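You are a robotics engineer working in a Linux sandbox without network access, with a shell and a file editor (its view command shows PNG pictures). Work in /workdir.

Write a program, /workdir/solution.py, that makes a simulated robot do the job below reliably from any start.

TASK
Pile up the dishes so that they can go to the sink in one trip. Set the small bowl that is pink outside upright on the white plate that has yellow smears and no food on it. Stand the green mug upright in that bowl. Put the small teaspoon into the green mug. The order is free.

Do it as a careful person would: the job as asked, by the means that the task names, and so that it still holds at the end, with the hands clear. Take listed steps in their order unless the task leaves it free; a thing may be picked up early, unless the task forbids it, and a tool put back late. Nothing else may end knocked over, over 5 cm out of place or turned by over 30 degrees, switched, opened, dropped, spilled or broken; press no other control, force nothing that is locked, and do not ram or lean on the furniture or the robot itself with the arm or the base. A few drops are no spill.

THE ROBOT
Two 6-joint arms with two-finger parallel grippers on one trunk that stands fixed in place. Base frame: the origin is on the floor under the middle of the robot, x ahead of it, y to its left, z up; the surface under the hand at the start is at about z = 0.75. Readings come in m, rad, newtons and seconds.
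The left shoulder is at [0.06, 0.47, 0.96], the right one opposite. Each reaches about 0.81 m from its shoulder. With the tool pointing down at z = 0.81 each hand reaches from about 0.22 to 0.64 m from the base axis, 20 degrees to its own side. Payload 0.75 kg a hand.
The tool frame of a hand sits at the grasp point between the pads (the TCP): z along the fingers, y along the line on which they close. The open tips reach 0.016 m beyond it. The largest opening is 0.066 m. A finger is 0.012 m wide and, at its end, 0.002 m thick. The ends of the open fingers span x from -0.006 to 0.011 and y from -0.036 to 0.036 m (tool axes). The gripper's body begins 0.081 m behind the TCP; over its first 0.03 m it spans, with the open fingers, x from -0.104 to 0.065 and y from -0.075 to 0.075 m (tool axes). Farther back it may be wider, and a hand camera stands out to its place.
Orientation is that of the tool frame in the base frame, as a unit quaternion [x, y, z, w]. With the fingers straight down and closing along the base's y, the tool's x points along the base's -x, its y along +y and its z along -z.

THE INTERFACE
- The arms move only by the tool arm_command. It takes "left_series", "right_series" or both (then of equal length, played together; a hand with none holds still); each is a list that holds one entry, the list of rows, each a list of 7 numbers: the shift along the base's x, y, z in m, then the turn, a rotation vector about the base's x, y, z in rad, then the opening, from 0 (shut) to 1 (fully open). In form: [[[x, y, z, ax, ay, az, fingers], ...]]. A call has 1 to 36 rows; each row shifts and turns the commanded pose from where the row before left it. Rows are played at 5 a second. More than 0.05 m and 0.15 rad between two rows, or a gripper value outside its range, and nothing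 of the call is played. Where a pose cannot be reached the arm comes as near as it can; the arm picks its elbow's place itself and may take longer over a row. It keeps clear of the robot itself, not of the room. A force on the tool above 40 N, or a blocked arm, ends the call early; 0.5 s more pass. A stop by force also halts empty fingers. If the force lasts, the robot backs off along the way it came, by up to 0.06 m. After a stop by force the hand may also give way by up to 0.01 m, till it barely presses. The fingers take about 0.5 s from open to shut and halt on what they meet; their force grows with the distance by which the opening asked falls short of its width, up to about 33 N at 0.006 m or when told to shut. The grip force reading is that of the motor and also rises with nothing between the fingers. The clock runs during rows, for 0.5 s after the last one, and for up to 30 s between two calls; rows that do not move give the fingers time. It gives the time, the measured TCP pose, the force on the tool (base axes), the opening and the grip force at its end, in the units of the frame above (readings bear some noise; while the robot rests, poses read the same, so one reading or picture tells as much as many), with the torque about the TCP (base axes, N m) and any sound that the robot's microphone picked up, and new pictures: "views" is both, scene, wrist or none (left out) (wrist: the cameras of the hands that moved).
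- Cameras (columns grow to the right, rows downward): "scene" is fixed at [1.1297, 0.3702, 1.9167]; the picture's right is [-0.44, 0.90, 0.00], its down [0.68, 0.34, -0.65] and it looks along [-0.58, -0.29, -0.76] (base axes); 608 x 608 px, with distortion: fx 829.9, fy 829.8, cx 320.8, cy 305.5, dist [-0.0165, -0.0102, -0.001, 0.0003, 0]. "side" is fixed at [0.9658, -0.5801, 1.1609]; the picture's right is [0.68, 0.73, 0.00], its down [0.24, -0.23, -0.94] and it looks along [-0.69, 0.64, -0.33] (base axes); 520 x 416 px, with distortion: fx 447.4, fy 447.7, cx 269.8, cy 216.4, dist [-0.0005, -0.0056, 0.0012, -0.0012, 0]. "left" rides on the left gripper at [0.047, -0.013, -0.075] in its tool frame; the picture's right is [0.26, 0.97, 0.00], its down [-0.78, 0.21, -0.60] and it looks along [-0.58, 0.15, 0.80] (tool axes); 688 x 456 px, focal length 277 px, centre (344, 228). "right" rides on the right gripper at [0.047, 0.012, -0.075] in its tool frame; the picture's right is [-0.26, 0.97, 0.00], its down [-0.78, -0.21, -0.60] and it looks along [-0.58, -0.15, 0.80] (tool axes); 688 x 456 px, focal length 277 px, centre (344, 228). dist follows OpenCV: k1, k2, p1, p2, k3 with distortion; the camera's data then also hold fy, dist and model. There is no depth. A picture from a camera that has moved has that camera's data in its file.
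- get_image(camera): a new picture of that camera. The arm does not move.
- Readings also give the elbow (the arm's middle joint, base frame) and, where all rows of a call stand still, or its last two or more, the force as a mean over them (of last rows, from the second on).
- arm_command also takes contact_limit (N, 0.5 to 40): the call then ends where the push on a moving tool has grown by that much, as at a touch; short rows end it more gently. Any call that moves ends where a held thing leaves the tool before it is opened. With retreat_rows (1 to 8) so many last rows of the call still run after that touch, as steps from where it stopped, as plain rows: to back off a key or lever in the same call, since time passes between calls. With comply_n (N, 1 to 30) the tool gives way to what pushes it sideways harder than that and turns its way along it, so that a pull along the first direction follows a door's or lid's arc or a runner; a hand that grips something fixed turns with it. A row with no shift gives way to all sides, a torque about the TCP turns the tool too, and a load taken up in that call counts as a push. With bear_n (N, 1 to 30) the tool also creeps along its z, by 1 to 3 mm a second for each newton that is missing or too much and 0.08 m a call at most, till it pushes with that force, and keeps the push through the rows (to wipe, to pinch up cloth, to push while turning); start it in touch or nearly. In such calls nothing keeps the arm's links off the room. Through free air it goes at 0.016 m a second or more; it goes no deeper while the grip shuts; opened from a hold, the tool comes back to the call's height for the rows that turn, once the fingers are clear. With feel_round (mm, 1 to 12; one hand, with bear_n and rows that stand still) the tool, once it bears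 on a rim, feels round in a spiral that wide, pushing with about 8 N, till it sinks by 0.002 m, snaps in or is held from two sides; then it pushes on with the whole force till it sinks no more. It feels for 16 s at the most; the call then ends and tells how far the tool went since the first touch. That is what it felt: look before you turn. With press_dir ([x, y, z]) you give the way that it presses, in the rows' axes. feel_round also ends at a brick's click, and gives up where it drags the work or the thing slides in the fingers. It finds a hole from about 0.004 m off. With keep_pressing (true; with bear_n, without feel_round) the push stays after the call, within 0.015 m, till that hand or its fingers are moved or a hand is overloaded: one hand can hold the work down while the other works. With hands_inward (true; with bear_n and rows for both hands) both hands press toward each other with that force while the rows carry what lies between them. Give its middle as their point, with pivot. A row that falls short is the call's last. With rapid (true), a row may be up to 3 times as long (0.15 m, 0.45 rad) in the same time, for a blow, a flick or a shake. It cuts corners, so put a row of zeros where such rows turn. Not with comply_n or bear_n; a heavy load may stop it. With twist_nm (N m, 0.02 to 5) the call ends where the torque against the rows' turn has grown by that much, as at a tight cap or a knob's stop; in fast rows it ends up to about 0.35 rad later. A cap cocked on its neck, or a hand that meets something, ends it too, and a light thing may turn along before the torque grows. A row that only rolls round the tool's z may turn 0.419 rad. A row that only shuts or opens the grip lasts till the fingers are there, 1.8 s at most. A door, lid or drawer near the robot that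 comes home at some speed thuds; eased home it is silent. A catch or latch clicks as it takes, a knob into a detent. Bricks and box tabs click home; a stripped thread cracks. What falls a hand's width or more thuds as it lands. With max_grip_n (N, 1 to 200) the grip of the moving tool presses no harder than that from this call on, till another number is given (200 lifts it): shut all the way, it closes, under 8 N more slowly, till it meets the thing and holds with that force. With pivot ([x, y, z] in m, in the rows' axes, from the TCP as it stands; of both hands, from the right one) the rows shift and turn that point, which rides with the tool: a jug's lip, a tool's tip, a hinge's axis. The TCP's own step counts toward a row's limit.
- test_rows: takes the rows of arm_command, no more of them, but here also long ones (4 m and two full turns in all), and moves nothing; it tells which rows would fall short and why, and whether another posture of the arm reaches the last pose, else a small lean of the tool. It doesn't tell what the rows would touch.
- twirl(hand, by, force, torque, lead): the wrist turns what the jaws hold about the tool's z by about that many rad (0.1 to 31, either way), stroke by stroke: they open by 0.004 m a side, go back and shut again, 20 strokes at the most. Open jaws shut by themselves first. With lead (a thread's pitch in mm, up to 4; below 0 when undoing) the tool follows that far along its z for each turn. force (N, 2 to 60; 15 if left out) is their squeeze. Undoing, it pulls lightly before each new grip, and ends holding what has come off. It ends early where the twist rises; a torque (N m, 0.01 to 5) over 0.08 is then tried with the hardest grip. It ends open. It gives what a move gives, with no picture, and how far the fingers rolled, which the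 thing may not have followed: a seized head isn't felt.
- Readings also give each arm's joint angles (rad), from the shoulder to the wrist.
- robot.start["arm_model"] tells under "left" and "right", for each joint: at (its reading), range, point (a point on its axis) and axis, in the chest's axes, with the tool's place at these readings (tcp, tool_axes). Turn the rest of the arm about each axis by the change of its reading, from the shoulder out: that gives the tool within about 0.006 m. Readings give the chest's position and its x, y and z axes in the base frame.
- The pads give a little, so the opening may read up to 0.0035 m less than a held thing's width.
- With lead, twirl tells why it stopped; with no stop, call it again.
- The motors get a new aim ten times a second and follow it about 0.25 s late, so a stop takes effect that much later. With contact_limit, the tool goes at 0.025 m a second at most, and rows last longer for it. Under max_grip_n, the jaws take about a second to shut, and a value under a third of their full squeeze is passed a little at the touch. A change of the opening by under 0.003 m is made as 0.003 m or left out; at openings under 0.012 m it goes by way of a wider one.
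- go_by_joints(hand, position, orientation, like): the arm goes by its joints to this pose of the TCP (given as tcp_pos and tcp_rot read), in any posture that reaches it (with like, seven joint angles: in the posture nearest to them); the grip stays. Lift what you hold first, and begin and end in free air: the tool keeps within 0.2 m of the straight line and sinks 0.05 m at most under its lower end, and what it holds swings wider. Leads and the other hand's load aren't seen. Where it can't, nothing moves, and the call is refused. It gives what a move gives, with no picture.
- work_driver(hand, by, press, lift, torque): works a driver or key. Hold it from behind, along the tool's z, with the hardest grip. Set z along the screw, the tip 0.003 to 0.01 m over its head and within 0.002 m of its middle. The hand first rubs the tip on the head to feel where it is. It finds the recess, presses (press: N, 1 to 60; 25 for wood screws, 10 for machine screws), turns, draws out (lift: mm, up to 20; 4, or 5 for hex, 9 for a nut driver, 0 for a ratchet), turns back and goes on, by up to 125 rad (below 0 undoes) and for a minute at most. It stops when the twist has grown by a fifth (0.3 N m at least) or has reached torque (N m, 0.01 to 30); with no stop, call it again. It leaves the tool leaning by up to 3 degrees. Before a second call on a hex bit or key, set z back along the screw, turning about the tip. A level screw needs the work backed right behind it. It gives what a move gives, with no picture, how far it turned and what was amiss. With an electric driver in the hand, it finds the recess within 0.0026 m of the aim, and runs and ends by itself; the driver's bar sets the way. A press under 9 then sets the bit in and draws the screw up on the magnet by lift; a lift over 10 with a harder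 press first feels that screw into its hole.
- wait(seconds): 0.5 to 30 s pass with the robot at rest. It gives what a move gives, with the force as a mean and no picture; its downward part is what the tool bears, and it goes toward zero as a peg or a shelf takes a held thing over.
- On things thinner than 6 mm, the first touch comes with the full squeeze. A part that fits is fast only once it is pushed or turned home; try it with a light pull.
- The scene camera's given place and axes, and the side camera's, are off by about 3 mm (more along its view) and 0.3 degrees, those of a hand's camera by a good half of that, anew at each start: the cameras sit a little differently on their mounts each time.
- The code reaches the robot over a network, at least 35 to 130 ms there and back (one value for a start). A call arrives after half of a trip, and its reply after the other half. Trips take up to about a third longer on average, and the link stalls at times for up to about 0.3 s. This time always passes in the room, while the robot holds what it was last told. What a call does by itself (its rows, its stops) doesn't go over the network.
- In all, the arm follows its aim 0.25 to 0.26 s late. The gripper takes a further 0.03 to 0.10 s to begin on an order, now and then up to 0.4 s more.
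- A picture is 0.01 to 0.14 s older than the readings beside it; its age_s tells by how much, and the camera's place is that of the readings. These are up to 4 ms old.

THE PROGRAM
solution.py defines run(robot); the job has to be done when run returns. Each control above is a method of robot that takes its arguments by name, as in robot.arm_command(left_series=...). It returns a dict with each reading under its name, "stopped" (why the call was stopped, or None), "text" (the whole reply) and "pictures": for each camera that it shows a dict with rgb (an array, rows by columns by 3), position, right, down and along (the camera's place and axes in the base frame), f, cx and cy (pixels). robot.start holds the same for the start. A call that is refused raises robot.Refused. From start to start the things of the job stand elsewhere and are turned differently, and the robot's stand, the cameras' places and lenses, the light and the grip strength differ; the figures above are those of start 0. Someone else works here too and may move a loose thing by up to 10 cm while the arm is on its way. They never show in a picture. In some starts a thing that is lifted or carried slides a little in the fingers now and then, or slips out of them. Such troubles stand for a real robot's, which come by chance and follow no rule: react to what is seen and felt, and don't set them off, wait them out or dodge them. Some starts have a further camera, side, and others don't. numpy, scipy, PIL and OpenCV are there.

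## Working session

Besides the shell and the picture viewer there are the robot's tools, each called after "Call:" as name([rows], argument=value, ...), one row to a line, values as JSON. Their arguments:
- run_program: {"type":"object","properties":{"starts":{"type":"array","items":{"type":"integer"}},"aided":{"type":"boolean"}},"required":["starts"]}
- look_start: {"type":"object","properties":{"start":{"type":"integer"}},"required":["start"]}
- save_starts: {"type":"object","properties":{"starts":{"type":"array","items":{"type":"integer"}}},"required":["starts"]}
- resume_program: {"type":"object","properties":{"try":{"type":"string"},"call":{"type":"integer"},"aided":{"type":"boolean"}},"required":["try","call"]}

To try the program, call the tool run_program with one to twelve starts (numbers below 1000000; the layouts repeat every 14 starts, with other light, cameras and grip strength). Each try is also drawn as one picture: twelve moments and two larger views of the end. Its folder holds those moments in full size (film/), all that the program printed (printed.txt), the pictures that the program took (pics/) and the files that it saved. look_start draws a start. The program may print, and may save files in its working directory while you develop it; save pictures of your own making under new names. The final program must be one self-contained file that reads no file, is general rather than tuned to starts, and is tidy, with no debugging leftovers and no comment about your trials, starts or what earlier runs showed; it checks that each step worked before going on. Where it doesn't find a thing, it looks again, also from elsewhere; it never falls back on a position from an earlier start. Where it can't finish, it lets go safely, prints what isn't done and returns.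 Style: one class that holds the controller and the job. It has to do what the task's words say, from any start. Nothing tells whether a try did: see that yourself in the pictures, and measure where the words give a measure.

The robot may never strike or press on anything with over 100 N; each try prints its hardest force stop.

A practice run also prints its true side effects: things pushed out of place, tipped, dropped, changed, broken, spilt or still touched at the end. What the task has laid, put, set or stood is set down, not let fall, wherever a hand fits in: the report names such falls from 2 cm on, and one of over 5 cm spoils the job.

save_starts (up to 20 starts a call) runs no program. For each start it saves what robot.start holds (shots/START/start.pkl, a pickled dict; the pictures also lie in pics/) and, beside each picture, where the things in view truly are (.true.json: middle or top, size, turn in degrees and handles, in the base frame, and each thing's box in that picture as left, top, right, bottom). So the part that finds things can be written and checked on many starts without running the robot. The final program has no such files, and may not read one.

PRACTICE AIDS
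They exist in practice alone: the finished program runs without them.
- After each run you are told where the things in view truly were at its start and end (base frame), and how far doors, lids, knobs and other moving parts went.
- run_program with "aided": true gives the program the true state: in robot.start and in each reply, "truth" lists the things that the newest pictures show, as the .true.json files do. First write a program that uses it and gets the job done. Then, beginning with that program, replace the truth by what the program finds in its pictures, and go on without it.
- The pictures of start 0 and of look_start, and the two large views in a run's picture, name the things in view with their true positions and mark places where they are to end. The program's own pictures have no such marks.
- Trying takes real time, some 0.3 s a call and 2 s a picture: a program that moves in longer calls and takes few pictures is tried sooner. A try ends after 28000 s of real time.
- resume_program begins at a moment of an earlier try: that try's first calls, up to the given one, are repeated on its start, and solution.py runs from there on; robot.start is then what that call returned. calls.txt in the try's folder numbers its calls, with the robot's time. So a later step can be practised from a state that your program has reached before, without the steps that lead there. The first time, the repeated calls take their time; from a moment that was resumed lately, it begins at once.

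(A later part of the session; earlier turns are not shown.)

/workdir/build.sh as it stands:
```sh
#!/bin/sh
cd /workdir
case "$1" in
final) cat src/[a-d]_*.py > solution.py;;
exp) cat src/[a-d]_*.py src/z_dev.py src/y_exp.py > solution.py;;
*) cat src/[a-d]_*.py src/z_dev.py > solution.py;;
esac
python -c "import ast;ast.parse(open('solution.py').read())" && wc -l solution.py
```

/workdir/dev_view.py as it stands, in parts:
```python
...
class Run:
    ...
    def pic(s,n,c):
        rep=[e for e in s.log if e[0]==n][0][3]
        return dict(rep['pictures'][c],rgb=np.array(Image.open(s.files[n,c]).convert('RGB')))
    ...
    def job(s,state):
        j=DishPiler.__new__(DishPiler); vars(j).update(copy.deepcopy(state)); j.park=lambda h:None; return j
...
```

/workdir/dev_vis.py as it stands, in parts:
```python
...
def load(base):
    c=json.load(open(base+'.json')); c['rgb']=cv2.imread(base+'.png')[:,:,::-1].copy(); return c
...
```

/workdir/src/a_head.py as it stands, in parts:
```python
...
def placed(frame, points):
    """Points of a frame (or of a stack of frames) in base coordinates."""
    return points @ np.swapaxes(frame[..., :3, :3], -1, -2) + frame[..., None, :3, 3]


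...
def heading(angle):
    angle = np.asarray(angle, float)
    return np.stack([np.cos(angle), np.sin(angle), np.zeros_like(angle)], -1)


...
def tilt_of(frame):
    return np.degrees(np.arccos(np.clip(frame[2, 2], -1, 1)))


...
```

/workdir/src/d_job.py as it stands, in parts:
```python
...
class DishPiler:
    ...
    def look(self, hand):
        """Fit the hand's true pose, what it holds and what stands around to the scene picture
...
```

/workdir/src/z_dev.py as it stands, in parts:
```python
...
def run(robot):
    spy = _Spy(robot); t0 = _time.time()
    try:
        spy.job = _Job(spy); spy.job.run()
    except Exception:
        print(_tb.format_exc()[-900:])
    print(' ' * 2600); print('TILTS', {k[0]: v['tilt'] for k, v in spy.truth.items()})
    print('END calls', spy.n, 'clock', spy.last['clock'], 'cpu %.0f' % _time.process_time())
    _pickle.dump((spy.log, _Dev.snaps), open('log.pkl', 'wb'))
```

```bash
cd /workdir && sed -n 4,18p src/b_vision.py && cat > dev_lean15.py <<'E'
from dev_view import *
from multiprocessing import Pool
import warnings; warnings.simplefilter('error')
H,S=pickle.load(open('/tmp/lean8.pkl','rb'))
S=[i for i in S if i['kind']=='look' and int(i['tag'][:3])>=46]
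def one(k):
    i=S[k]; R=Run(i['tag']); h=i['hand']; P={'scene':R.pic(i['n']+1,'scene'),h:R.pic(i['n']+2,h)}
    j=R.job(i['before']); j.robot=SimpleNamespace(get_image=lambda camera:{'pictures':P})
    t0=time.time(); seen=j.look(h); t=i['truth']['mug']
    def E(st):
        m,b=st['things']['mug'],st['things']['bowl']
        top=placed(m,np.array([[0,0,.0475]]))[0]+0.019*heading(np.radians(t['yaw']))-t['centre']-(placed(b,np.array([[0,0,.031]]))[0]-i['truth']['bowl']['centre'])
        return tilt_of(m)-t['tilt'],1000*np.linalg.norm(top[:2])
    return k,*E(i['after']),*E(vars(j)),1000*np.linalg.norm((j.error[h]-i['after']['error'][h])[:3]),time.time()-t0,'mug' in seen.names
with Pool(2) as p: O=np.array(p.map(one,range(len(S))))
print(len(O),'old tilt/pos, new tilt/pos, derr, time, seen'); print(O[:,1:].mean(0),O[:,1:].std(0),np.abs(O[:,1:]).max(0),sep='\n')
for o in O[(np.abs(O[:,3])>5)|(O[:,5]>7)|(O[:,7]==0)]: print(S[int(o[0])]['tag'],S[int(o[0])]['n'],o[1:].round(1))
E
time python dev_lean15.py
```

```text
def project(view, points, camera=None):
    """Pixel columns and rows of base points; far outside for points behind."""
    camera = view.camera if camera is None else camera
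    local = (points - camera[..., None, :3, 3]) @ camera[..., :3, :3]
    depth = np.maximum(local[..., 2], 1e-4)
    x, y = local[..., 0] / depth, local[..., 1] / depth
    if view.dist is not None:
        k1, k2, p1, p2, k3 = view.dist
        r2 = np.minimum(x * x + y * y, 2.0)
        k = 1 + r2 * (k1 + r2 * (k2 + r2 * k3))
        x, y = (x * k + 2 * p1 * x * y + p2 * (r2 + 2 * x * x),
                y * k + p1 * (r2 + 2 * y * y) + 2 * p2 * x * y)
    return np.stack([view.fx * x + view.cx - 0.5, view.fy * y + view.cy - 0.5], -1)


419 old tilt/pos, new tilt/pos, derr, time, seen
[-0.555  3.466 -0.412  3.629  0.808  0.628  0.981]
[2.7   1.691 2.474 1.823 1.284 0.04  0.137]
[10.06   8.723  9.242  9.274 10.251  0.908  1.   ]
046_start222 98 [5.9 4.1 5.  4.7 1.4 0.6 1. ]
046_start222 107 [5.6 7.4 5.1 7.5 1.  0.7 1. ]
046_start226 102 [0.3 4.1 0.3 4.1 0.  0.6 0. ]
046_start228 89 [-1.2  1.  -1.2  1.   0.   0.6  0. ]
046_start228 138 [-0.7  1.   0.   0.8  9.6  0.7  1. ]
046_start230 96 [ 2.4  2.9  1.6  3.1 10.3  0.6  1. ]
047_start114 87 [-4.2  2.  -4.2  2.   0.   0.7  0. ]
047_start118 208 [ 0.1  4.1 -5.9  8.   0.   0.6  1. ]
047_start228 95 [-1.3  0.7 -1.3  0.7  0.   0.7  0. ]
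061_start212 107 [5.3 5.7 5.3 5.7 0.  0.6 0. ]
061_start212 167 [5.9 5.3 7.6 7.5 2.8 0.6 1. ]
061_start213 158 [-1.4  1.  -1.5  0.4  0.   0.6  0. ]
061_start215 104 [7.3 7.4 6.8 8.  1.1 0.7 1. ]
061_start215 124 [7.3 7.  7.3 7.  0.  0.6 0. ]
061_start215 129 [7.1 7.4 6.6 7.8 0.  0.6 1. ]
061_start215 132 [4.7 3.9 6.6 7.6 0.  0.6 1. ]
061_start215 149 [5.8 6.1 6.2 7.4 2.1 0.7 1. ]
065_start259 78 [-9.   8.7 -8.8  9.1  0.8  0.6  1. ]
065_start259 98 [-8.9  8.7 -8.8  9.3  0.   0.6  1. ]
065_start259 103 [-9.2  8.5 -8.9  9.1  0.   0.6  1. ]
065_start259 106 [-9.3  8.3 -8.8  9.   0.   0.6  1. ]
065_start259 109 [-9.7  8.3 -9.2  8.9  0.   0.6  1. ]
065_start259 118 [-10.1   8.2  -9.1   8.6   0.9   0.6   1. ]
065_start261 103 [-6.4  2.5 -5.8  3.5  0.   0.6  1. ]
065_start261 108 [-5.4  4.6 -5.4  4.   0.7  0.6  1. ]
065_start261 112 [-6.5  3.2 -5.8  4.1  0.   0.6  1. ]
065_start261 115 [-7.1  2.7 -6.4  3.7  0.   0.6  1. ]
065_start261 124 [-7.3  3.5 -6.7  3.7  1.5  0.6  1. ]
065_start262 93 [2.1 0.9 2.1 0.9 0.  0.6 0. ]Exception ignored in: <_io.FileIO name='/tmp/lean8.pkl' mode='rb' closefd=True>
Traceback (most recent call last):
  File "/workdir/dev_lean15.py", line 4, in <module>
    H,S=pickle.load(open('/tmp/lean8.pkl','rb'))
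ResourceWarning: unclosed file <_io.BufferedReader name='/tmp/lean8.pkl'>
Exception ignored in: <_io.FileIO name='/workdir/runs/046_start222/log.pkl' mode='rb' closefd=True>
Traceback (most recent call last):
  File "/workdir/dev_view.py", line 6, in __init__
    s.dir=glob.glob(f'/workdir/runs/{tag}*')[0]; s.log,s.snaps=pickle.load(open(s.dir+'/log.pkl','rb'))
ResourceWarning: unclosed file <_io.BufferedReader name='/workdir/runs/046_start222/log.pkl'>
Exception ignored in: <_io.FileIO name='/workdir/runs/046_start228/log.pkl' mode='rb' closefd=True>
Traceback (most recent call last):
  File "/workdir/dev_view.py", line 6, in __init__
    s.dir=glob.glob(f'/workdir/runs/{tag}*')[0]; s.log,s.snaps=pickle.load(open(s.dir+'/log.pkl','rb'))
ResourceWarning: unclosed file <_io.BufferedReader name='/workdir/runs/046_start228/log.pkl'>
Exception ignored in: <_io.FileIO name='/workdir/runs/046_start222/log.pkl' mode='rb' closefd=True>
Traceback (most recent call last):
  File "/workdir/dev_view.py", line 6, in __init__
    s.dir=glob.glob(f'/workdir/runs/{tag}*')[0]; s.log,s.snaps=pickle.load(open(s.dir+'/log.pkl','rb'))
ResourceWarning: unclosed file <_io.BufferedReader name='/workdir/runs/046_start222/log.pkl'>
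Exception ignored in: <_io.FileIO name='/workdir/runs/046_start228/log.pkl' mode='rb' closefd=True>
Traceback (most recent call last):
  File "/workdir/dev_view.py", line 6, in __init__
    s.dir=glob.glob(f'/workdir/runs/{tag}*')[0]; s.log,s.snaps=pickle.load(open(s.dir+'/log.pkl','rb'))
ResourceWarning: unclosed file <_io.BufferedReader name='/workdir/runs/046_start228/log.pkl'>
Exception ignored in: <_io.FileIO name='/workdir/runs/046_start222/log.pkl' mode='rb' closefd=True>
Traceback (most recent call last):
  File "/workdir/dev_view.py", line 6, in __init__
    s.dir=glob.glob(f'/workdir/runs/{tag}*')[0]; s.log,s.snaps=pickle.load(open(s.dir+'/log.pkl','rb'))
ResourceWarning: unclosed file <_io.BufferedReader name='/workdir/runs/046_start222/log.pkl'>
Exception ignored in: <_io.FileIO name='/workdir/runs/046_start228/log.pkl' mode='rb' closefd=True>
Traceback (most recent call last):
  File "/workdir/dev_view.py", line 6, in __init__
    s.dir=glob.glob(f'/workdir/runs/{tag}*')[0]; s.log,s.snaps=pickle.load(open(s.dir+'/log.pkl','rb'))
ResourceWarning: unclosed file <_io.BufferedReader name='/workdir/runs/046_start228/log.pkl'>
Exception ignored in: <_io.FileIO name='/workdir/runs/046_start222/log.pkl' mode='rb' closefd=True>
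Traceback (most recent call last):
  File "/workdir/dev_view.py", line 6, in __init__
    s.dir=glob.glob(f'/workdir/runs/{tag}*')[0]; s.log,s.snaps=pickle.load(open(s.dir+'/log.pkl','rb'))
ResourceWarning: unclosed file <_io.BufferedReader name='/workdir/runs/046_start222/log.pkl'>
Exception ignored in: <_io.FileIO name='/workdir/runs/046_start228/log.pkl' mode='rb' closefd=True>
Traceback (most recent call last):
  File "/workdir/dev_view.py", line 6, in __init__
    s.dir=glob.glob(f'/workdir/runs/{tag}*')[0]; s.log,s.snaps=pickle.load(open(s.dir+'/log.pkl','rb'))
ResourceWarning: unclosed file <_io.BufferedReader name='/workdir/runs/046_start228/log.pkl'>
Exception ignored in: <_io.FileIO name='/workdir/runs/046_start222/log.pkl' mode='rb' closefd=True>
Traceback (most recent call last):
  File "/workdir/dev_view.py", line 6, in __init__
    s.dir=glob.glob(f'/workdir/runs/{tag}*')[0]; s.log,s.snaps=pickle.load(open(s.dir+'/log.pkl','rb'))
ResourceWarning: unclosed file <_io.BufferedReader name='/workdir/runs/046_start222/log.pkl'>
Exception ignored in: <_io.FileIO name='/workdir/runs/046_start228/log.pkl' mode='rb' closefd=True>
Traceback (most recent call last):
  File "/workdir/dev_view.py", line 6, in __init__
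    s.dir=glob.glob(f'/workdir/runs/{tag}*')[0]; s.log,s.snaps=pickle.load(open(s.dir+'/log.pkl','rb'))
ResourceWarning: unclosed file <_io.BufferedReader name='/workdir/runs/046_start228/log.pkl'>
Exception ignored in: <_io.FileIO name='/workdir/runs/046_start222/log.pkl' mode='rb' closefd=True>
Traceback (most recent call last):
  File "/workdir/dev_view.py", line 6, in __init__
    s.dir=glob.glob(f'/workdir/runs/{tag}*')[0]; s.log,s.snaps=pickle.load(open(s.dir+'/log.pkl','rb'))
ResourceWarning: unclosed file <_io.BufferedReader name='/workdir/runs/046_start222/log.pkl'>
Exception ignored in: <_io.FileIO name='/workdir/runs/046_start228/log.pkl' mode='rb' closefd=True>
Traceback (most recent call last):
  File "/workdir/dev_view.py", line 6, in __init__
    s.dir=glob.glob(f'/workdir/runs/{tag}*')[0]; s.log,s.snaps=pickle.load(open(s.dir+'/log.pkl','rb'))
ResourceWarning: unclosed file <_io.BufferedReader name='/workdir/runs/046_start228/log.pkl'>
Exception ignored in: <_io.FileIO name='/workdir/runs/046_start223/log.pkl' mode='rb' closefd=True>
Traceback (most recent call last):
  File "/workdir/dev_view.py", line 6, in __init__
    s.dir=glob.glob(f'/workdir/runs/{tag}*')[0]; s.log,s.snaps=pickle.load(open(s.dir+'/log.pkl','rb'))
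ResourceWarning: unclosed file <_io.BufferedReader name='/workdir/runs/046_start223/log.pkl'>
Exception ignored in: <_io.FileIO name='/workdir/runs/046_start228/log.pkl' mode='rb' closefd=True>
Traceback (most recent call last):
  File "/workdir/dev_view.py", line 6, in __init__
    s.dir=glob.glob(f'/workdir/runs/{tag}*')[0]; s.log,s.snaps=pickle.load(open(s.dir+'/log.pkl','rb'))
ResourceWarning: unclosed file <_io.BufferedReader name='/workdir/runs/046_start228/log.pkl'>
Exception ignored in: <_io.FileIO name='/workdir/runs/046_start223/log.pkl' mode='rb' closefd=True>
Traceback (most recent call last):
  File "/workdir/dev_view.py", line 6, in __init__
    s.dir=glob.glob(f'/workdir/runs/{tag}*')[0]; s.log,s.snaps=pickle.load(open(s.dir+'/log.pkl','rb'))
ResourceWarning: unclosed file <_io.BufferedReader name='/workdir/runs/046_start223/log.pkl'>
Exception ignored in: <_io.FileIO name='/workdir/runs/046_start228/log.pkl' mode='rb' closefd=True>
Traceback (most recent call last):
  File "/workdir/dev_view.py", line 6, in __init__
    s.dir=glob.glob(f'/workdir/runs/{tag}*')[0]; s.log,s.snaps=pickle.load(open(s.dir+'/log.pkl','rb'))
ResourceWarning: unclosed file <_io.BufferedReader name='/workdir/runs/046_start228/log.pkl'>
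Exception ignored in: <_io.FileIO name='/workdir/runs/046_start223/log.pkl' mode='rb' closefd=True>
Traceback (most recent call last):
  File "/workdir/dev_view.py", line 6, in __init__
    s.dir=glob.glob(f'/workdir/runs/{tag}*')[0]; s.log,s.snaps=pickle.load(open(s.dir+'/log.pkl','rb'))
ResourceWarning: unclosed file <_io.BufferedReader name='/workdir/runs/046_start223/log.pkl'>
Exception ignored in: <_io.FileIO name='/workdir/runs/046_start229/log.pkl' mode='rb' closefd=True>
Traceback (most recent call last):
  File "/workdir/dev_view.py", line 6, in __init__
    s.dir=glob.glob(f'/workdir/runs/{tag}*')[0]; s.log,s.snaps=pickle.load(open(s.dir+'/log.pkl','rb'))
ResourceWarning: unclosed file <_io.BufferedReader name='/workdir/runs/046_start229/log.pkl'>
Exception ignored in: <_io.FileIO name='/workdir/runs/046_start229/log.pkl' mode='rb' closefd=True>
Traceback (most recent call last):
  File "/workdir/dev_view.py", line 6, in __init__
    s.dir=glob.glob(f'/workdir/runs/{tag}*')[0]; s.log,s.snaps=pickle.load(open(s.dir+'/log.pkl','rb'))
ResourceWarning: unclosed file <_io.BufferedReader name='/workdir/runs/046_start229/log.pkl'>
Exception ignored in: <_io.FileIO name='/workdir/runs/046_start223/log.pkl' mode='rb' closefd=True>
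Traceback (most recent call last):
  File "/workdir/dev_view.py", line 6, in __init__
    s.dir=glob.glob(f'/workdir/runs/{tag}*')[0]; s.log,s.snaps=pickle.load(open(s.dir+'/log.pkl','rb'))
ResourceWarning: unclosed file <_io.BufferedReader name='/workdir/runs/046_start223/log.pkl'>
Exception ignored in: <_io.FileIO name='/workdir/runs/046_start229/log.pkl' mode='rb' closefd=True>
Traceback (most recent call last):
  File "/workdir/dev_view.py", line 6, in __init__
    s.dir=glob.glob(f'/workdir/runs/{tag}*')[0]; s.log,s.snaps=pickle.load(open(s.dir+'/log.pkl','rb'))
ResourceWarning: unclosed file <_io.BufferedReader name='/workdir/runs/046_start229/log.pkl'>
Exception ignored in: <_io.FileIO name='/workdir/runs/046_start223/log.pkl' mode='rb' closefd=True>
Traceback (most recent call last):
  File "/workdir/dev_view.py", line 6, in __init__
    s.dir=glob.glob(f'/workdir/runs/{tag}*')[0]; s.log,s.snaps=pickle.load(open(s.dir+'/log.pkl','rb'))
ResourceWarning: unclosed file <_io.BufferedReader name='/workdir/runs/046_start223/log.pkl'>
Exception ignored in: <_io.FileIO name='/workdir/runs/046_start223/log.pkl' mode='rb' closefd=True>
Traceback (most recent call last):
  File "/workdir/dev_view.py", line 6, in __init__
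    s.dir=glob.glob(f'/workdir/runs/{tag}*')[0]; s.log,s.snaps=pickle.load(open(s.dir+'/log.pkl','rb'))
ResourceWarning: unclosed file <_io.BufferedReader name='/workdir/runs/046_start223/log.pkl'>
Exception ignored in: <_io.FileIO name='/workdir/runs/046_start229/log.pkl' mode='rb' closefd=True>
Traceback (most recent call last):
  File "/workdir/dev_view.py", line 6, in __init__
    s.dir=glob.glob(f'/workdir/runs/{tag}*')[0]; s.log,s.snaps=pickle.load(open(s.dir+'/log.pkl','rb'))
ResourceWarning: unclosed file <_io.BufferedReader name='/workdir/runs/046_start229/log.pkl'>
Exception ignored in: <_io.FileIO name='/workdir/runs/046_start223/log.pkl' mode='rb' closefd=True>
Traceback (most recent call last):
  File "/workdir/dev_view.py", line 6, in __init__
    s.dir=glob.glob(f'/workdir/runs/{tag}*')[0]; s.log,s.snaps=pickle.load(open(s.dir+'/log.pkl','rb'))
ResourceWarning: unclosed file <_io.BufferedReader name='/workdir/runs/046_start223/log.pkl'>
Exception ignored in: <_io.FileIO name='/workdir/runs/046_start229/log.pkl' mode='rb' closefd=True>
Traceback (most recent call last):
  File "/workdir/dev_view.py", line 6, in __init__
    s.dir=glob.glob(f'/workdir/runs/{tag}*')[0]; s.log,s.snaps=pickle.load(open(s.dir+'/log.pkl','rb'))
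ResourceWarning: unclosed file <_io.BufferedReader name='/workdir/runs/046_start229/log.pkl'>
Exception ignored in: <_io.FileIO name='/workdir/runs/046_start223/log.pkl' mode='rb' closefd=True>
Traceback (most recent call last):
  File "/workdir/dev_view.py", line 6, in __init__
    s.dir=glob.glob(f'/workdir/runs/{tag}*')[0]; s.log,s.snaps=pickle.load(open(s.dir+'/log.pkl','rb'))
ResourceWarning: unclosed file <_io.BufferedReader name='/workdir/runs/046_start223/log.pkl'>
Exception ignored in: <_io.FileIO name='/workdir/runs/046_start229/log.pkl' mode='rb' closefd=True>
Traceback (most recent call last):
  File "/workdir/dev_view.py", line 6, in __init__
    s.dir=glob.glob(f'/workdir/runs/{tag}*')[0]; s.log,s.snaps=pickle.load(open(s.dir+'/log.pkl','rb'))
ResourceWarning: unclosed file <_io.BufferedReader name='/workdir/runs/046_start229/log.pkl'>
Exception ignored in: <_io.FileIO name='/workdir/runs/046_start223/log.pkl' mode='rb' closefd=True>
Traceback (most recent call last):
  File "/workdir/dev_view.py", line 6, in __init__
    s.dir=glob.glob(f'/workdir/runs/{tag}*')[0]; s.log,s.snaps=pickle.load(open(s.dir+'/log.pkl','rb'))
ResourceWarning: unclosed file <_io.BufferedReader name='/workdir/runs/046_start223/log.pkl'>
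Exception ignored in: <_io.FileIO name='/workdir/runs/046_start230/log.pkl' mode='rb' closefd=True>
Traceback (most recent call last):
  File "/workdir/dev_view.py", line 6, in __init__
    s.dir=glob.glob(f'/workdir/runs/{tag}*')[0]; s.log,s.snaps=pickle.load(open(s.dir+'/log.pkl','rb'))
ResourceWarning: unclosed file <_io.BufferedReader name='/workdir/runs/046_start230/log.pkl'>
Exception ignored in: <_io.FileIO name='/workdir/runs/046_start224/log.pkl' mode='rb' closefd=True>
Traceback (most recent call last):
  File "/workdir/dev_view.py", line 6, in __init__
    s.dir=glob.glob(f'/workdir/runs/{tag}*')[0]; s.log,s.snaps=pickle.load(open(s.dir+'/log.pkl','rb'))
ResourceWarning: unclosed file <_io.BufferedReader name='/workdir/runs/046_start224/log.pkl'>
Exception ignored in: <_io.FileIO name='/workdir/runs/046_start230/log.pkl' mode='rb' closefd=True>
Traceback (most recent call last):
  File "/workdir/dev_view.py", line 6, in __init__
    s.dir=glob.glob(f'/workdir/runs/{tag}*')[0]; s.log,s.snaps=pickle.load(open(s.dir+'/log.pkl','rb'))
ResourceWarning: unclosed file <_io.BufferedReader name='/workdir/runs/046_start230/log.pkl'>
Exception ignored in: <_io.FileIO name='/workdir/runs/046_start224/log.pkl' mode='rb' closefd=True>
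Traceback (most recent call last):
  File "/workdir/dev_view.py", line 6, in __init__
    s.dir=glob.glob(f'/workdir/runs/{tag}*')[0]; s.log,s.snaps=pickle.load(open(s.dir+'/log.pkl','rb'))
ResourceWarning: unclosed file <_io.BufferedReader name='/workdir/runs/046_start224/log.pkl'>
Exception ignored in: <_io.FileIO name='/workdir/runs/046_start230/log.pkl' mode='rb' closefd=True>
Traceback (most recent call last):
  File "/workdir/dev_view.py", line 6, in __init__
    s.dir=glob.glob(f'/workdir/runs/{tag}*')[0]; s.log,s.snaps=pickle.load(open(s.dir+'/log.pkl','rb'))
ResourceWarning: unclosed file <_io.BufferedReader name='/workdir/runs/046_start230/log.pkl'>
Exception ignored in: <_io.FileIO name='/workdir/runs/046_start224/log.pkl' mode='rb' closefd=True>
Traceback (most recent call last):
  File "/workdir/dev_view.py", line 6, in __init__
    s.dir=glob.glob(f'/workdir/runs/{tag}*')[0]; s.log,s.snaps=pickle.load(open(s.dir+'/log.pkl','rb'))
ResourceWarning: unclosed file <_io.BufferedReader name='/workdir/runs/046_start224/log.pkl'>
Exception ignored in: <_io.FileIO name='/workdir/runs/046_start230/log.pkl' mode='rb' closefd=True>
< truncated lines 182-1922 >
...ceback (most recent call last):
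  File "/workdir/dev_view.py", line 6, in __init__
    s.dir=glob.glob(f'/workdir/runs/{tag}*')[0]; s.log,s.snaps=pickle.load(open(s.dir+'/log.pkl','rb'))
ResourceWarning: unclosed file <_io.BufferedReader name='/workdir/runs/065_start262/log.pkl'>
Exception ignored in: <_io.FileIO name='/workdir/runs/065_start268/log.pkl' mode='rb' closefd=True>
Traceback (most recent call last):
  File "/workdir/dev_view.py", line 6, in __init__
    s.dir=glob.glob(f'/workdir/runs/{tag}*')[0]; s.log,s.snaps=pickle.load(open(s.dir+'/log.pkl','rb'))
ResourceWarning: unclosed file <_io.BufferedReader name='/workdir/runs/065_start268/log.pkl'>
Exception ignored in: <_io.FileIO name='/workdir/runs/065_start262/log.pkl' mode='rb' closefd=True>
Traceback (most recent call last):
  File "/workdir/dev_view.py", line 6, in __init__
    s.dir=glob.glob(f'/workdir/runs/{tag}*')[0]; s.log,s.snaps=pickle.load(open(s.dir+'/log.pkl','rb'))
ResourceWarning: unclosed file <_io.BufferedReader name='/workdir/runs/065_start262/log.pkl'>
Exception ignored in: <_io.FileIO name='/workdir/runs/065_start262/log.pkl' mode='rb' closefd=True>
Traceback (most recent call last):
  File "/workdir/dev_view.py", line 6, in __init__
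    s.dir=glob.glob(f'/workdir/runs/{tag}*')[0]; s.log,s.snaps=pickle.load(open(s.dir+'/log.pkl','rb'))
ResourceWarning: unclosed file <_io.BufferedReader name='/workdir/runs/065_start262/log.pkl'>
Exception ignored in: <_io.FileIO name='/workdir/runs/065_start268/log.pkl' mode='rb' closefd=True>
Traceback (most recent call last):
  File "/workdir/dev_view.py", line 6, in __init__
    s.dir=glob.glob(f'/workdir/runs/{tag}*')[0]; s.log,s.snaps=pickle.load(open(s.dir+'/log.pkl','rb'))
ResourceWarning: unclosed file <_io.BufferedReader name='/workdir/runs/065_start268/log.pkl'>
Exception ignored in: <_io.FileIO name='/workdir/runs/065_start262/log.pkl' mode='rb' closefd=True>
Traceback (most recent call last):
  File "/workdir/dev_view.py", line 6, in __init__
    s.dir=glob.glob(f'/workdir/runs/{tag}*')[0]; s.log,s.snaps=pickle.load(open(s.dir+'/log.pkl','rb'))
ResourceWarning: unclosed file <_io.BufferedReader name='/workdir/runs/065_start262/log.pkl'>
Exception ignored in: <_io.FileIO name='/workdir/runs/065_start268/log.pkl' mode='rb' closefd=True>
Traceback (most recent call last):
  File "/workdir/dev_view.py", line 6, in __init__
    s.dir=glob.glob(f'/workdir/runs/{tag}*')[0]; s.log,s.snaps=pickle.load(open(s.dir+'/log.pkl','rb'))
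ResourceWarning: unclosed file <_io.BufferedReader name='/workdir/runs/065_start268/log.pkl'>
Exception ignored in: <_io.FileIO name='/workdir/runs/065_start263/log.pkl' mode='rb' closefd=True>
Traceback (most recent call last):
  File "/workdir/dev_view.py", line 6, in __init__
    s.dir=glob.glob(f'/workdir/runs/{tag}*')[0]; s.log,s.snaps=pickle.load(open(s.dir+'/log.pkl','rb'))
ResourceWarning: unclosed file <_io.BufferedReader name='/workdir/runs/065_start263/log.pkl'>
Exception ignored in: <_io.FileIO name='/workdir/runs/065_start268/log.pkl' mode='rb' closefd=True>
Traceback (most recent call last):
  File "/workdir/dev_view.py", line 6, in __init__
    s.dir=glob.glob(f'/workdir/runs/{tag}*')[0]; s.log,s.snaps=pickle.load(open(s.dir+'/log.pkl','rb'))
ResourceWarning: unclosed file <_io.BufferedReader name='/workdir/runs/065_start268/log.pkl'>
Exception ignored in: <_io.FileIO name='/workdir/runs/065_start263/log.pkl' mode='rb' closefd=True>
Traceback (most recent call last):
  File "/workdir/dev_view.py", line 6, in __init__
    s.dir=glob.glob(f'/workdir/runs/{tag}*')[0]; s.log,s.snaps=pickle.load(open(s.dir+'/log.pkl','rb'))
ResourceWarning: unclosed file <_io.BufferedReader name='/workdir/runs/065_start263/log.pkl'>
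Exception ignored in: <_io.FileIO name='/workdir/runs/065_start268/log.pkl' mode='rb' closefd=True>
Traceback (most recent call last):
  File "/workdir/dev_view.py", line 6, in __init__
    s.dir=glob.glob(f'/workdir/runs/{tag}*')[0]; s.log,s.snaps=pickle.load(open(s.dir+'/log.pkl','rb'))
ResourceWarning: unclosed file <_io.BufferedReader name='/workdir/runs/065_start268/log.pkl'>
Exception ignored in: <_io.FileIO name='/workdir/runs/065_start263/log.pkl' mode='rb' closefd=True>
Traceback (most recent call last):
  File "/workdir/dev_view.py", line 6, in __init__
    s.dir=glob.glob(f'/workdir/runs/{tag}*')[0]; s.log,s.snaps=pickle.load(open(s.dir+'/log.pkl','rb'))
ResourceWarning: unclosed file <_io.BufferedReader name='/workdir/runs/065_start263/log.pkl'>
Exception ignored in: <_io.FileIO name='/workdir/runs/065_start268/log.pkl' mode='rb' closefd=True>
Traceback (most recent call last):
  File "/workdir/dev_view.py", line 6, in __init__
    s.dir=glob.glob(f'/workdir/runs/{tag}*')[0]; s.log,s.snaps=pickle.load(open(s.dir+'/log.pkl','rb'))
ResourceWarning: unclosed file <_io.BufferedReader name='/workdir/runs/065_start268/log.pkl'>
Exception ignored in: <_io.FileIO name='/workdir/runs/065_start263/log.pkl' mode='rb' closefd=True>
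Traceback (most recent call last):
  File "/workdir/dev_view.py", line 6, in __init__
    s.dir=glob.glob(f'/workdir/runs/{tag}*')[0]; s.log,s.snaps=pickle.load(open(s.dir+'/log.pkl','rb'))
ResourceWarning: unclosed file <_io.BufferedReader name='/workdir/runs/065_start263/log.pkl'>
Exception ignored in: <_io.FileIO name='/workdir/runs/065_start268/log.pkl' mode='rb' closefd=True>
Traceback (most recent call last):
  File "/workdir/dev_view.py", line 6, in __init__
    s.dir=glob.glob(f'/workdir/runs/{tag}*')[0]; s.log,s.snaps=pickle.load(open(s.dir+'/log.pkl','rb'))
ResourceWarning: unclosed file <_io.BufferedReader name='/workdir/runs/065_start268/log.pkl'>
Exception ignored in: <_io.FileIO name='/workdir/runs/065_start263/log.pkl' mode='rb' closefd=True>
Traceback (most recent call last):
  File "/workdir/dev_view.py", line 6, in __init__
    s.dir=glob.glob(f'/workdir/runs/{tag}*')[0]; s.log,s.snaps=pickle.load(open(s.dir+'/log.pkl','rb'))
ResourceWarning: unclosed file <_io.BufferedReader name='/workdir/runs/065_start263/log.pkl'>
Exception ignored in: <_io.FileIO name='/workdir/runs/065_start268/log.pkl' mode='rb' closefd=True>
Traceback (most recent call last):
  File "/workdir/dev_view.py", line 6, in __init__
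    s.dir=glob.glob(f'/workdir/runs/{tag}*')[0]; s.log,s.snaps=pickle.load(open(s.dir+'/log.pkl','rb'))
ResourceWarning: unclosed file <_io.BufferedReader name='/workdir/runs/065_start268/log.pkl'>
Exception ignored in: <_io.FileIO name='/workdir/runs/065_start263/log.pkl' mode='rb' closefd=True>
Traceback (most recent call last):
  File "/workdir/dev_view.py", line 6, in __init__
    s.dir=glob.glob(f'/workdir/runs/{tag}*')[0]; s.log,s.snaps=pickle.load(open(s.dir+'/log.pkl','rb'))
ResourceWarning: unclosed file <_io.BufferedReader name='/workdir/runs/065_start263/log.pkl'>
Exception ignored in: <_io.FileIO name='/workdir/runs/065_start269/log.pkl' mode='rb' closefd=True>
Traceback (most recent call last):
  File "/workdir/dev_view.py", line 6, in __init__
    s.dir=glob.glob(f'/workdir/runs/{tag}*')[0]; s.log,s.snaps=pickle.load(open(s.dir+'/log.pkl','rb'))
ResourceWarning: unclosed file <_io.BufferedReader name='/workdir/runs/065_start269/log.pkl'>
Exception ignored in: <_io.FileIO name='/workdir/runs/065_start263/log.pkl' mode='rb' closefd=True>
Traceback (most recent call last):
  File "/workdir/dev_view.py", line 6, in __init__
    s.dir=glob.glob(f'/workdir/runs/{tag}*')[0]; s.log,s.snaps=pickle.load(open(s.dir+'/log.pkl','rb'))
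ResourceWarning: unclosed file <_io.BufferedReader name='/workdir/runs/065_start263/log.pkl'>
Exception ignored in: <_io.FileIO name='/workdir/runs/065_start269/log.pkl' mode='rb' closefd=True>
Traceback (most recent call last):
  File "/workdir/dev_view.py", line 6, in __init__
    s.dir=glob.glob(f'/workdir/runs/{tag}*')[0]; s.log,s.snaps=pickle.load(open(s.dir+'/log.pkl','rb'))
ResourceWarning: unclosed file <_io.BufferedReader name='/workdir/runs/065_start269/log.pkl'>
Exception ignored in: <_io.FileIO name='/workdir/runs/065_start263/log.pkl' mode='rb' closefd=True>
Traceback (most recent call last):
  File "/workdir/dev_view.py", line 6, in __init__
    s.dir=glob.glob(f'/workdir/runs/{tag}*')[0]; s.log,s.snaps=pickle.load(open(s.dir+'/log.pkl','rb'))
ResourceWarning: unclosed file <_io.BufferedReader name='/workdir/runs/065_start263/log.pkl'>
Exception ignored in: <_io.FileIO name='/workdir/runs/065_start269/log.pkl' mode='rb' closefd=True>
Traceback (most recent call last):
  File "/workdir/dev_view.py", line 6, in __init__
    s.dir=glob.glob(f'/workdir/runs/{tag}*')[0]; s.log,s.snaps=pickle.load(open(s.dir+'/log.pkl','rb'))
ResourceWarning: unclosed file <_io.BufferedReader name='/workdir/runs/065_start269/log.pkl'>
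Exception ignored in: <_io.FileIO name='/workdir/runs/065_start263/log.pkl' mode='rb' closefd=True>
Traceback (most recent call last):
  File "/workdir/dev_view.py", line 6, in __init__
    s.dir=glob.glob(f'/workdir/runs/{tag}*')[0]; s.log,s.snaps=pickle.load(open(s.dir+'/log.pkl','rb'))
ResourceWarning: unclosed file <_io.BufferedReader name='/workdir/runs/065_start263/log.pkl'>
Exception ignored in: <_io.FileIO name='/workdir/runs/065_start269/log.pkl' mode='rb' closefd=True>
Traceback (most recent call last):
  File "/workdir/dev_view.py", line 6, in __init__
    s.dir=glob.glob(f'/workdir/runs/{tag}*')[0]; s.log,s.snaps=pickle.load(open(s.dir+'/log.pkl','rb'))
ResourceWarning: unclosed file <_io.BufferedReader name='/workdir/runs/065_start269/log.pkl'>
Exception ignored in: <_io.FileIO name='/workdir/runs/065_start264/log.pkl' mode='rb' closefd=True>
Traceback (most recent call last):
  File "/workdir/dev_view.py", line 6, in __init__
    s.dir=glob.glob(f'/workdir/runs/{tag}*')[0]; s.log,s.snaps=pickle.load(open(s.dir+'/log.pkl','rb'))
ResourceWarning: unclosed file <_io.BufferedReader name='/workdir/runs/065_start264/log.pkl'>
Exception ignored in: <_io.FileIO name='/workdir/runs/065_start269/log.pkl' mode='rb' closefd=True>
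Traceback (most recent call last):
  File "/workdir/dev_view.py", line 6, in __init__
    s.dir=glob.glob(f'/workdir/runs/{tag}*')[0]; s.log,s.snaps=pickle.load(open(s.dir+'/log.pkl','rb'))
ResourceWarning: unclosed file <_io.BufferedReader name='/workdir/runs/065_start269/log.pkl'>
Exception ignored in: <_io.FileIO name='/workdir/runs/065_start264/log.pkl' mode='rb' closefd=True>
Traceback (most recent call last):
  File "/workdir/dev_view.py", line 6, in __init__
    s.dir=glob.glob(f'/workdir/runs/{tag}*')[0]; s.log,s.snaps=pickle.load(open(s.dir+'/log.pkl','rb'))
ResourceWarning: unclosed file <_io.BufferedReader name='/workdir/runs/065_start264/log.pkl'>
Exception ignored in: <_io.FileIO name='/workdir/runs/065_start269/log.pkl' mode='rb' closefd=True>
Traceback (most recent call last):
  File "/workdir/dev_view.py", line 6, in __init__
    s.dir=glob.glob(f'/workdir/runs/{tag}*')[0]; s.log,s.snaps=pickle.load(open(s.dir+'/log.pkl','rb'))
ResourceWarning: unclosed file <_io.BufferedReader name='/workdir/runs/065_start269/log.pkl'>
Exception ignored in: <_io.FileIO name='/workdir/runs/065_start264/log.pkl' mode='rb' closefd=True>
Traceback (most recent call last):
  File "/workdir/dev_view.py", line 6, in __init__
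    s.dir=glob.glob(f'/workdir/runs/{tag}*')[0]; s.log,s.snaps=pickle.load(open(s.dir+'/log.pkl','rb'))
ResourceWarning: unclosed file <_io.BufferedReader name='/workdir/runs/065_start264/log.pkl'>
Exception ignored in: <_io.FileIO name='/workdir/runs/065_start269/log.pkl' mode='rb' closefd=True>
Traceback (most recent call last):
  File "/workdir/dev_view.py", line 6, in __init__
    s.dir=glob.glob(f'/workdir/runs/{tag}*')[0]; s.log,s.snaps=pickle.load(open(s.dir+'/log.pkl','rb'))
ResourceWarning: unclosed file <_io.BufferedReader name='/workdir/runs/065_start269/log.pkl'>
Exception ignored in: <_io.FileIO name='/workdir/runs/065_start264/log.pkl' mode='rb' closefd=True>
Traceback (most recent call last):
  File "/workdir/dev_view.py", line 6, in __init__
    s.dir=glob.glob(f'/workdir/runs/{tag}*')[0]; s.log,s.snaps=pickle.load(open(s.dir+'/log.pkl','rb'))
ResourceWarning: unclosed file <_io.BufferedReader name='/workdir/runs/065_start264/log.pkl'>
Exception ignored in: <_io.FileIO name='/workdir/runs/065_start269/log.pkl' mode='rb' closefd=True>
Traceback (most recent call last):
  File "/workdir/dev_view.py", line 6, in __init__
    s.dir=glob.glob(f'/workdir/runs/{tag}*')[0]; s.log,s.snaps=pickle.load(open(s.dir+'/log.pkl','rb'))
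ResourceWarning: unclosed file <_io.BufferedReader name='/workdir/runs/065_start269/log.pkl'>
Exception ignored in: <_io.FileIO name='/workdir/runs/065_start264/log.pkl' mode='rb' closefd=True>
Traceback (most recent call last):
  File "/workdir/dev_view.py", line 6, in __init__
    s.dir=glob.glob(f'/workdir/runs/{tag}*')[0]; s.log,s.snaps=pickle.load(open(s.dir+'/log.pkl','rb'))
ResourceWarning: unclosed file <_io.BufferedReader name='/workdir/runs/065_start264/log.pkl'>
Exception ignored in: <_io.FileIO name='/workdir/runs/065_start269/log.pkl' mode='rb' closefd=True>
Traceback (most recent call last):
  File "/workdir/dev_view.py", line 6, in __init__
    s.dir=glob.glob(f'/workdir/runs/{tag}*')[0]; s.log,s.snaps=pickle.load(open(s.dir+'/log.pkl','rb'))
ResourceWarning: unclosed file <_io.BufferedReader name='/workdir/runs/065_start269/log.pkl'>
Exception ignored in: <_io.FileIO name='/workdir/runs/065_start264/log.pkl' mode='rb' closefd=True>
Traceback (most recent call last):
  File "/workdir/dev_view.py", line 6, in __init__
    s.dir=glob.glob(f'/workdir/runs/{tag}*')[0]; s.log,s.snaps=pickle.load(open(s.dir+'/log.pkl','rb'))
ResourceWarning: unclosed file <_io.BufferedReader name='/workdir/runs/065_start264/log.pkl'>

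real	2m25.040s
user	4m28.104s
sys	0m13.422s
```

```bash
cd /workdir && sed -i "s/^import warnings.*$//" dev_lean15.py && sed -i "s/print(' ' \* 2600); print('TILTS'/print('.\\\\n' * 0 + ' ' * 2600); print('TILTS'/" src/z_dev.py && ./build.sh
```

```text
1993 solution.py
```

Call:
run_program(starts=[259,261,263,270,271,272,273,274,275,276,277,278], aided=true)

```text
start 259: the program ran to its end; ended at 169 s after 113 calls; force stops 0; side effects: none; picture: runs/066_start259/film.png
truly, at the start (base frame, m): small bowl middle [0.257, 0.155, 0.781], turned 169.0 degrees; curry plate middle [0.286, -0.118, 0.764], turned -103.0 degrees; mug middle [0.519, 0.141, 0.797], turned 76.0 degrees; teaspoon middle [0.576, -0.16, 0.757], turned -47.0 degrees; toothpick holder middle [0.279, -0.311, 0.764], turned -46.0 degrees; tumbler middle [0.53, 0.345, 0.796], turned -90.0 degrees; holder cap middle [0.254, -0.334, 0.764], turned -49.0 degrees
truly, at the end (base frame, m): small bowl middle [0.285, -0.123, 0.786], turned -157.0 degrees; curry plate middle [0.286, -0.118, 0.764], turned -103.0 degrees; mug middle [0.294, -0.125, 0.821], turned -3.0 degrees; teaspoon middle [0.258, -0.12, 0.842], turned -15.0 degrees; jug lid middle [0.482, -0.552, 0.97], turned 28.0 degrees; water jug middle [0.46, -0.564, 0.859], turned 28.0 degrees; holder cap middle [0.254, -0.334, 0.764], turned -49.0 degrees; toothpick holder middle [0.279, -0.311, 0.764], turned -46.0 degrees; yoghurt plate middle [0.296, -0.655, 0.764], turned -15.0 degrees; jug lid middle [0.551, -0.72, 0.997], turned 2.0 degrees; tumbler middle [0.53, 0.345, 0.796], turned -90.0 degrees
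                                                                                                                                                                                                                                                                                                                                                                                                                                                                                                                                                                                                                                                                                                                                                                                                                                                                                                                                                                                                                                                                                                                                                                                                                                                                                                                                                                                                                                                                                                                                                                                                                                                                                                                                                                                                                                                                                                                                                                                                                                                                                                                                                                                                                                                                                                                                                                                                                                                                                                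                          
TILTS {'b': 0, 'p': 0, 'm': 4, 's': 62}
END calls 113 clock 168.9 cpu 17

start 261: the program ran to its end; ended at 216 s after 136 calls; force stops 0; side effects: none; picture: runs/066_start261/film.png
truly, at the start (base frame, m): small bowl middle [0.328, 0.2, 0.781], turned -44.0 degrees; curry plate middle [0.303, -0.177, 0.764], turned -85.0 degrees; mug middle [0.566, 0.007, 0.797], turned 92.0 degrees; teaspoon middle [0.56, -0.215, 0.757], turned 66.0 degrees; tumbler middle [0.53, 0.295, 0.796], turned -90.0 degrees; toothpick holder middle [0.279, -0.361, 0.764], turned -46.0 degrees; holder cap middle [0.255, -0.384, 0.764], turned -49.0 degrees; bread crumb middle [0.61, 0.15, 0.752], turned -90.0 degrees; bread crumb middle [0.617, 0.161, 0.752], turned 10.0 degrees; mug middle [0.665, 0.275, 0.797], turned 110.0 degrees
truly, at the end (base frame, m): small bowl middle [0.303, -0.182, 0.786], turned 43.0 degrees; curry plate middle [0.303, -0.177, 0.764], turned -85.0 degrees; mug middle [0.301, -0.173, 0.821], turned 107.0 degrees; teaspoon middle [0.315, -0.202, 0.841], turned 157.0 degrees; jug lid middle [0.482, -0.602, 0.97], turned 28.0 degrees; holder cap middle [0.255, -0.384, 0.764], turned -49.0 degrees; toothpick holder middle [0.279, -0.361, 0.764], turned -46.0 degrees; water jug middle [0.46, -0.614, 0.859], turned 28.0 degrees; yoghurt plate middle [0.296, -0.705, 0.764], turned -15.0 degrees; jug lid middle [0.551, -0.77, 0.997], turned 2.0 degrees
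                                                                                                                                                                                                                                                                                                                                                                                                                                                                                                                                                                                                                                                                                                                                                                                                                                                                                                                                                                                                                                                                                                                                                                                                                                                                                                                                                                                                                                                                                                                                                                                                                                                                                                                                                                                                                                                                                                                                                                                                                                                                                                                                                                                                                                                                                                                                                                                                                                                                                                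                         
TILTS {'b': 0, 'p': 0, 'm': 2, 's': 101}
END calls 136 clock 216.0 cpu 20

start 263: the program ran to its end; ended at 229 s after 147 calls; force stops 0; side effects: none; picture: runs/066_start263/film.png
truly, at the start (base frame, m): small bowl middle [0.422, 0.145, 0.781], turned 34.0 degrees; curry plate middle [0.301, -0.099, 0.764], turned 79.0 degrees; mug middle [0.643, 0.088, 0.797], turned -134.0 degrees; teaspoon middle [0.529, -0.125, 0.757], turned 50.0 degrees; toothpick holder middle [0.279, -0.261, 0.764], turned -46.0 degrees; holder cap middle [0.255, -0.284, 0.764], turned -49.0 degrees
truly, at the end (base frame, m): small bowl middle [0.306, -0.112, 0.786], turned 20.0 degrees; curry plate middle [0.301, -0.099, 0.764], turned 79.0 degrees; mug middle [0.298, -0.113, 0.821], turned -168.0 degrees; teaspoon middle [0.336, -0.115, 0.845], turned 150.0 degrees; jug lid middle [0.482, -0.502, 0.97], turned 28.0 degrees; water jug middle [0.46, -0.514, 0.859], turned 28.0 degrees; yoghurt plate middle [0.296, -0.605, 0.764], turned -15.0 degrees; jug lid middle [0.551, -0.67, 0.997], turned 2.0 degrees; holder cap middle [0.255, -0.284, 0.764], turned -49.0 degrees; toothpick holder middle [0.279, -0.261, 0.764], turned -46.0 degrees; water jug middle [0.529, -0.671, 0.869], turned 2.0 degrees; tumbler middle [0.53, 0.395, 0.796], turned -90.0 degrees
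                                                                                                                                                                                                                                                                                                                                                                                                                                                                                                                                                                                                                                                                                                                                                                                                                                                                                                                                                                                                                                                                                                                                                                                                                                                                                                                                                                                                                                                                                                                                                                                                                                                                                                                                                                                                                                                                                                                                                                                                                                                                                                                                                                                                                                                                                                                                                                                                                                                                                                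                         
TILTS {'b': 0, 'p': 0, 'm': 3, 's': 100}
END calls 147 clock 229.0 cpu 22

start 270: the program ran to its end; ended at 237 s after 154 calls; force stops 0; side effects: none; picture: runs/066_start270/film.png
truly, at the start (base frame, m): small bowl middle [0.412, 0.218, 0.781], turned 51.0 degrees; curry plate middle [0.35, -0.026, 0.764], turned 2.0 degrees; mug middle [0.589, 0.112, 0.797], turned -91.0 degrees; teaspoon middle [0.541, -0.087, 0.757], turned -175.0 degrees; toothpick holder middle [0.279, -0.261, 0.764], turned -46.0 degrees; holder cap middle [0.255, -0.284, 0.764], turned -49.0 degrees
truly, at the end (base frame, m): small bowl middle [0.349, -0.029, 0.786], turned -38.0 degrees; curry plate middle [0.35, -0.026, 0.764], turned 2.0 degrees; mug middle [0.349, -0.038, 0.821], turned -88.0 degrees; teaspoon middle [0.34, -0.007, 0.841], turned -66.0 degrees; jug lid middle [0.482, -0.502, 0.97], turned 28.0 degrees; water jug middle [0.46, -0.514, 0.859], turned 28.0 degrees; yoghurt plate middle [0.296, -0.605, 0.764], turned -15.0 degrees; jug lid middle [0.551, -0.67, 0.997], turned 2.0 degrees; holder cap middle [0.255, -0.284, 0.764], turned -49.0 degrees; toothpick holder middle [0.279, -0.261, 0.764], turned -46.0 degrees; water jug middle [0.529, -0.671, 0.869], turned 2.0 degrees; tumbler middle [0.53, 0.395, 0.796], turned -90.0 degrees
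                                                                                                                                                                                                                                                                                                                                                                                                                                                                                                                                                                                                                                                                                                                                                                                                                                                                                                                                                                                                                                                                                                                                                                                                                                                                                                                                                                                                                                                                                                                                                                                                                                                                                                                                                                                                                                                                                                                                                                                                                                                                                                                                                                                                                                                                                                                                                                                                                                                                                                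                          
TILTS {'b': 0, 'p': 0, 'm': 3, 's': 99}
END calls 154 clock 236.8 cpu 22

start 271: the program ran to its end; ended at 166 s after 117 calls; force stops 0; side effects: none; picture: runs/066_start271/film.png
truly, at the start (base frame, m): small bowl middle [0.389, 0.251, 0.781], turned 11.0 degrees; curry plate middle [0.382, -0.108, 0.764], turned -100.0 degrees; mug middle [0.454, 0.084, 0.797], turned -3.0 degrees; teaspoon middle [0.619, -0.108, 0.757], turned 7.0 degrees; tumbler middle [0.53, 0.345, 0.796], turned -90.0 degrees; toothpick holder middle [0.279, -0.311, 0.764], turned -46.0 degrees; holder cap middle [0.254, -0.334, 0.764], turned -49.0 degrees; bread crumb middle [0.61, 0.2, 0.752], turned -90.0 degrees; mug middle [0.665, 0.325, 0.797], turned 110.0 degrees
truly, at the end (base frame, m): small bowl middle [0.381, -0.109, 0.786], turned 23.0 degrees; curry plate middle [0.382, -0.108, 0.764], turned -100.0 degrees; mug middle [0.391, -0.111, 0.821], turned -16.0 degrees; teaspoon middle [0.355, -0.099, 0.842], turned -4.0 degrees; jug lid middle [0.482, -0.552, 0.97], turned 28.0 degrees; water jug middle [0.46, -0.564, 0.859], turned 28.0 degrees; holder cap middle [0.254, -0.334, 0.764], turned -49.0 degrees; toothpick holder middle [0.279, -0.311, 0.764], turned -46.0 degrees; yoghurt plate middle [0.296, -0.655, 0.764], turned -15.0 degrees; jug lid middle [0.551, -0.72, 0.997], turned 2.0 degrees; tumbler middle [0.53, 0.345, 0.796], turned -90.0 degrees; water jug middle [0.529, -0.721, 0.869], turned 2.0 degrees
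                                                                                                                                                                                                                                                                                                                                                                                                                                                                                                                                                                                                                                                                                                                                                                                                                                                                                                                                                                                                                                                                                                                                                                                                                                                                                                                                                                                                                                                                                                                                                                                                                                                                                                                                                                                                                                                                                                                                                                                                                                                                                                                                                                                                                                                                                                                                                                                                                                                                                                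                         
TILTS {'b': 0, 'p': 0, 'm': 3, 's': 103}
END calls 117 clock 166.1 cpu 14

start 272: the program ran to its end; ended at 366 s after 247 calls; force stops 1, the hardest at 40 N; side effects: none; picture: runs/066_start272/film.png
truly, at the start (base frame, m): small bowl middle [0.33, 0.241, 0.781], turned 34.0 degrees; curry plate middle [0.288, -0.006, 0.764], turned -61.0 degrees; mug middle [0.659, 0.148, 0.797], turned 59.0 degrees; teaspoon middle [0.577, -0.072, 0.757], turned -107.0 degrees; toothpick holder middle [0.279, -0.211, 0.764], turned -46.0 degrees; holder cap middle [0.255, -0.234, 0.764], turned -49.0 degrees
truly, at the end (base frame, m): small bowl middle [0.278, -0.016, 0.786], turned 26.0 degrees; curry plate middle [0.288, -0.006, 0.764], turned -61.0 degrees; mug middle [0.287, -0.014, 0.821], turned 15.0 degrees; teaspoon middle [0.265, -0.007, 0.839], turned -38.0 degrees; jug lid middle [0.482, -0.452, 0.97], turned 28.0 degrees; water jug middle [0.46, -0.464, 0.859], turned 28.0 degrees; yoghurt plate middle [0.296, -0.555, 0.764], turned -15.0 degrees; jug lid middle [0.551, -0.62, 0.997], turned 2.0 degrees; holder cap middle [0.255, -0.234, 0.764], turned -49.0 degrees; water jug middle [0.529, -0.621, 0.869], turned 2.0 degrees; tumbler middle [0.53, 0.445, 0.796], turned -90.0 degrees; toothpick holder middle [0.279, -0.211, 0.764], turned -46.0 degrees
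                                                                                                                                                                                                                                                                                                                                                                                                                                                                                                                                                                                                                                                                                                                                                                                                                                                                                                                                                                                                                                                                                                                                                                                                                                                                                                                                                                                                                                                                                                                                                                                                                                                                                                                                                                                                                                                                                                                                                                                                                                                                                                                                                                                                                                                                                                                                                                                                                                                                                                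                          
TILTS {'b': 0, 'p': 0, 'm': 4, 's': 61}
END calls 247 clock 366.2 cpu 43

start 273: the program ran to its end; ended at 223 s after 147 calls; force stops 0; side effects: none; picture: runs/066_start273/film.png
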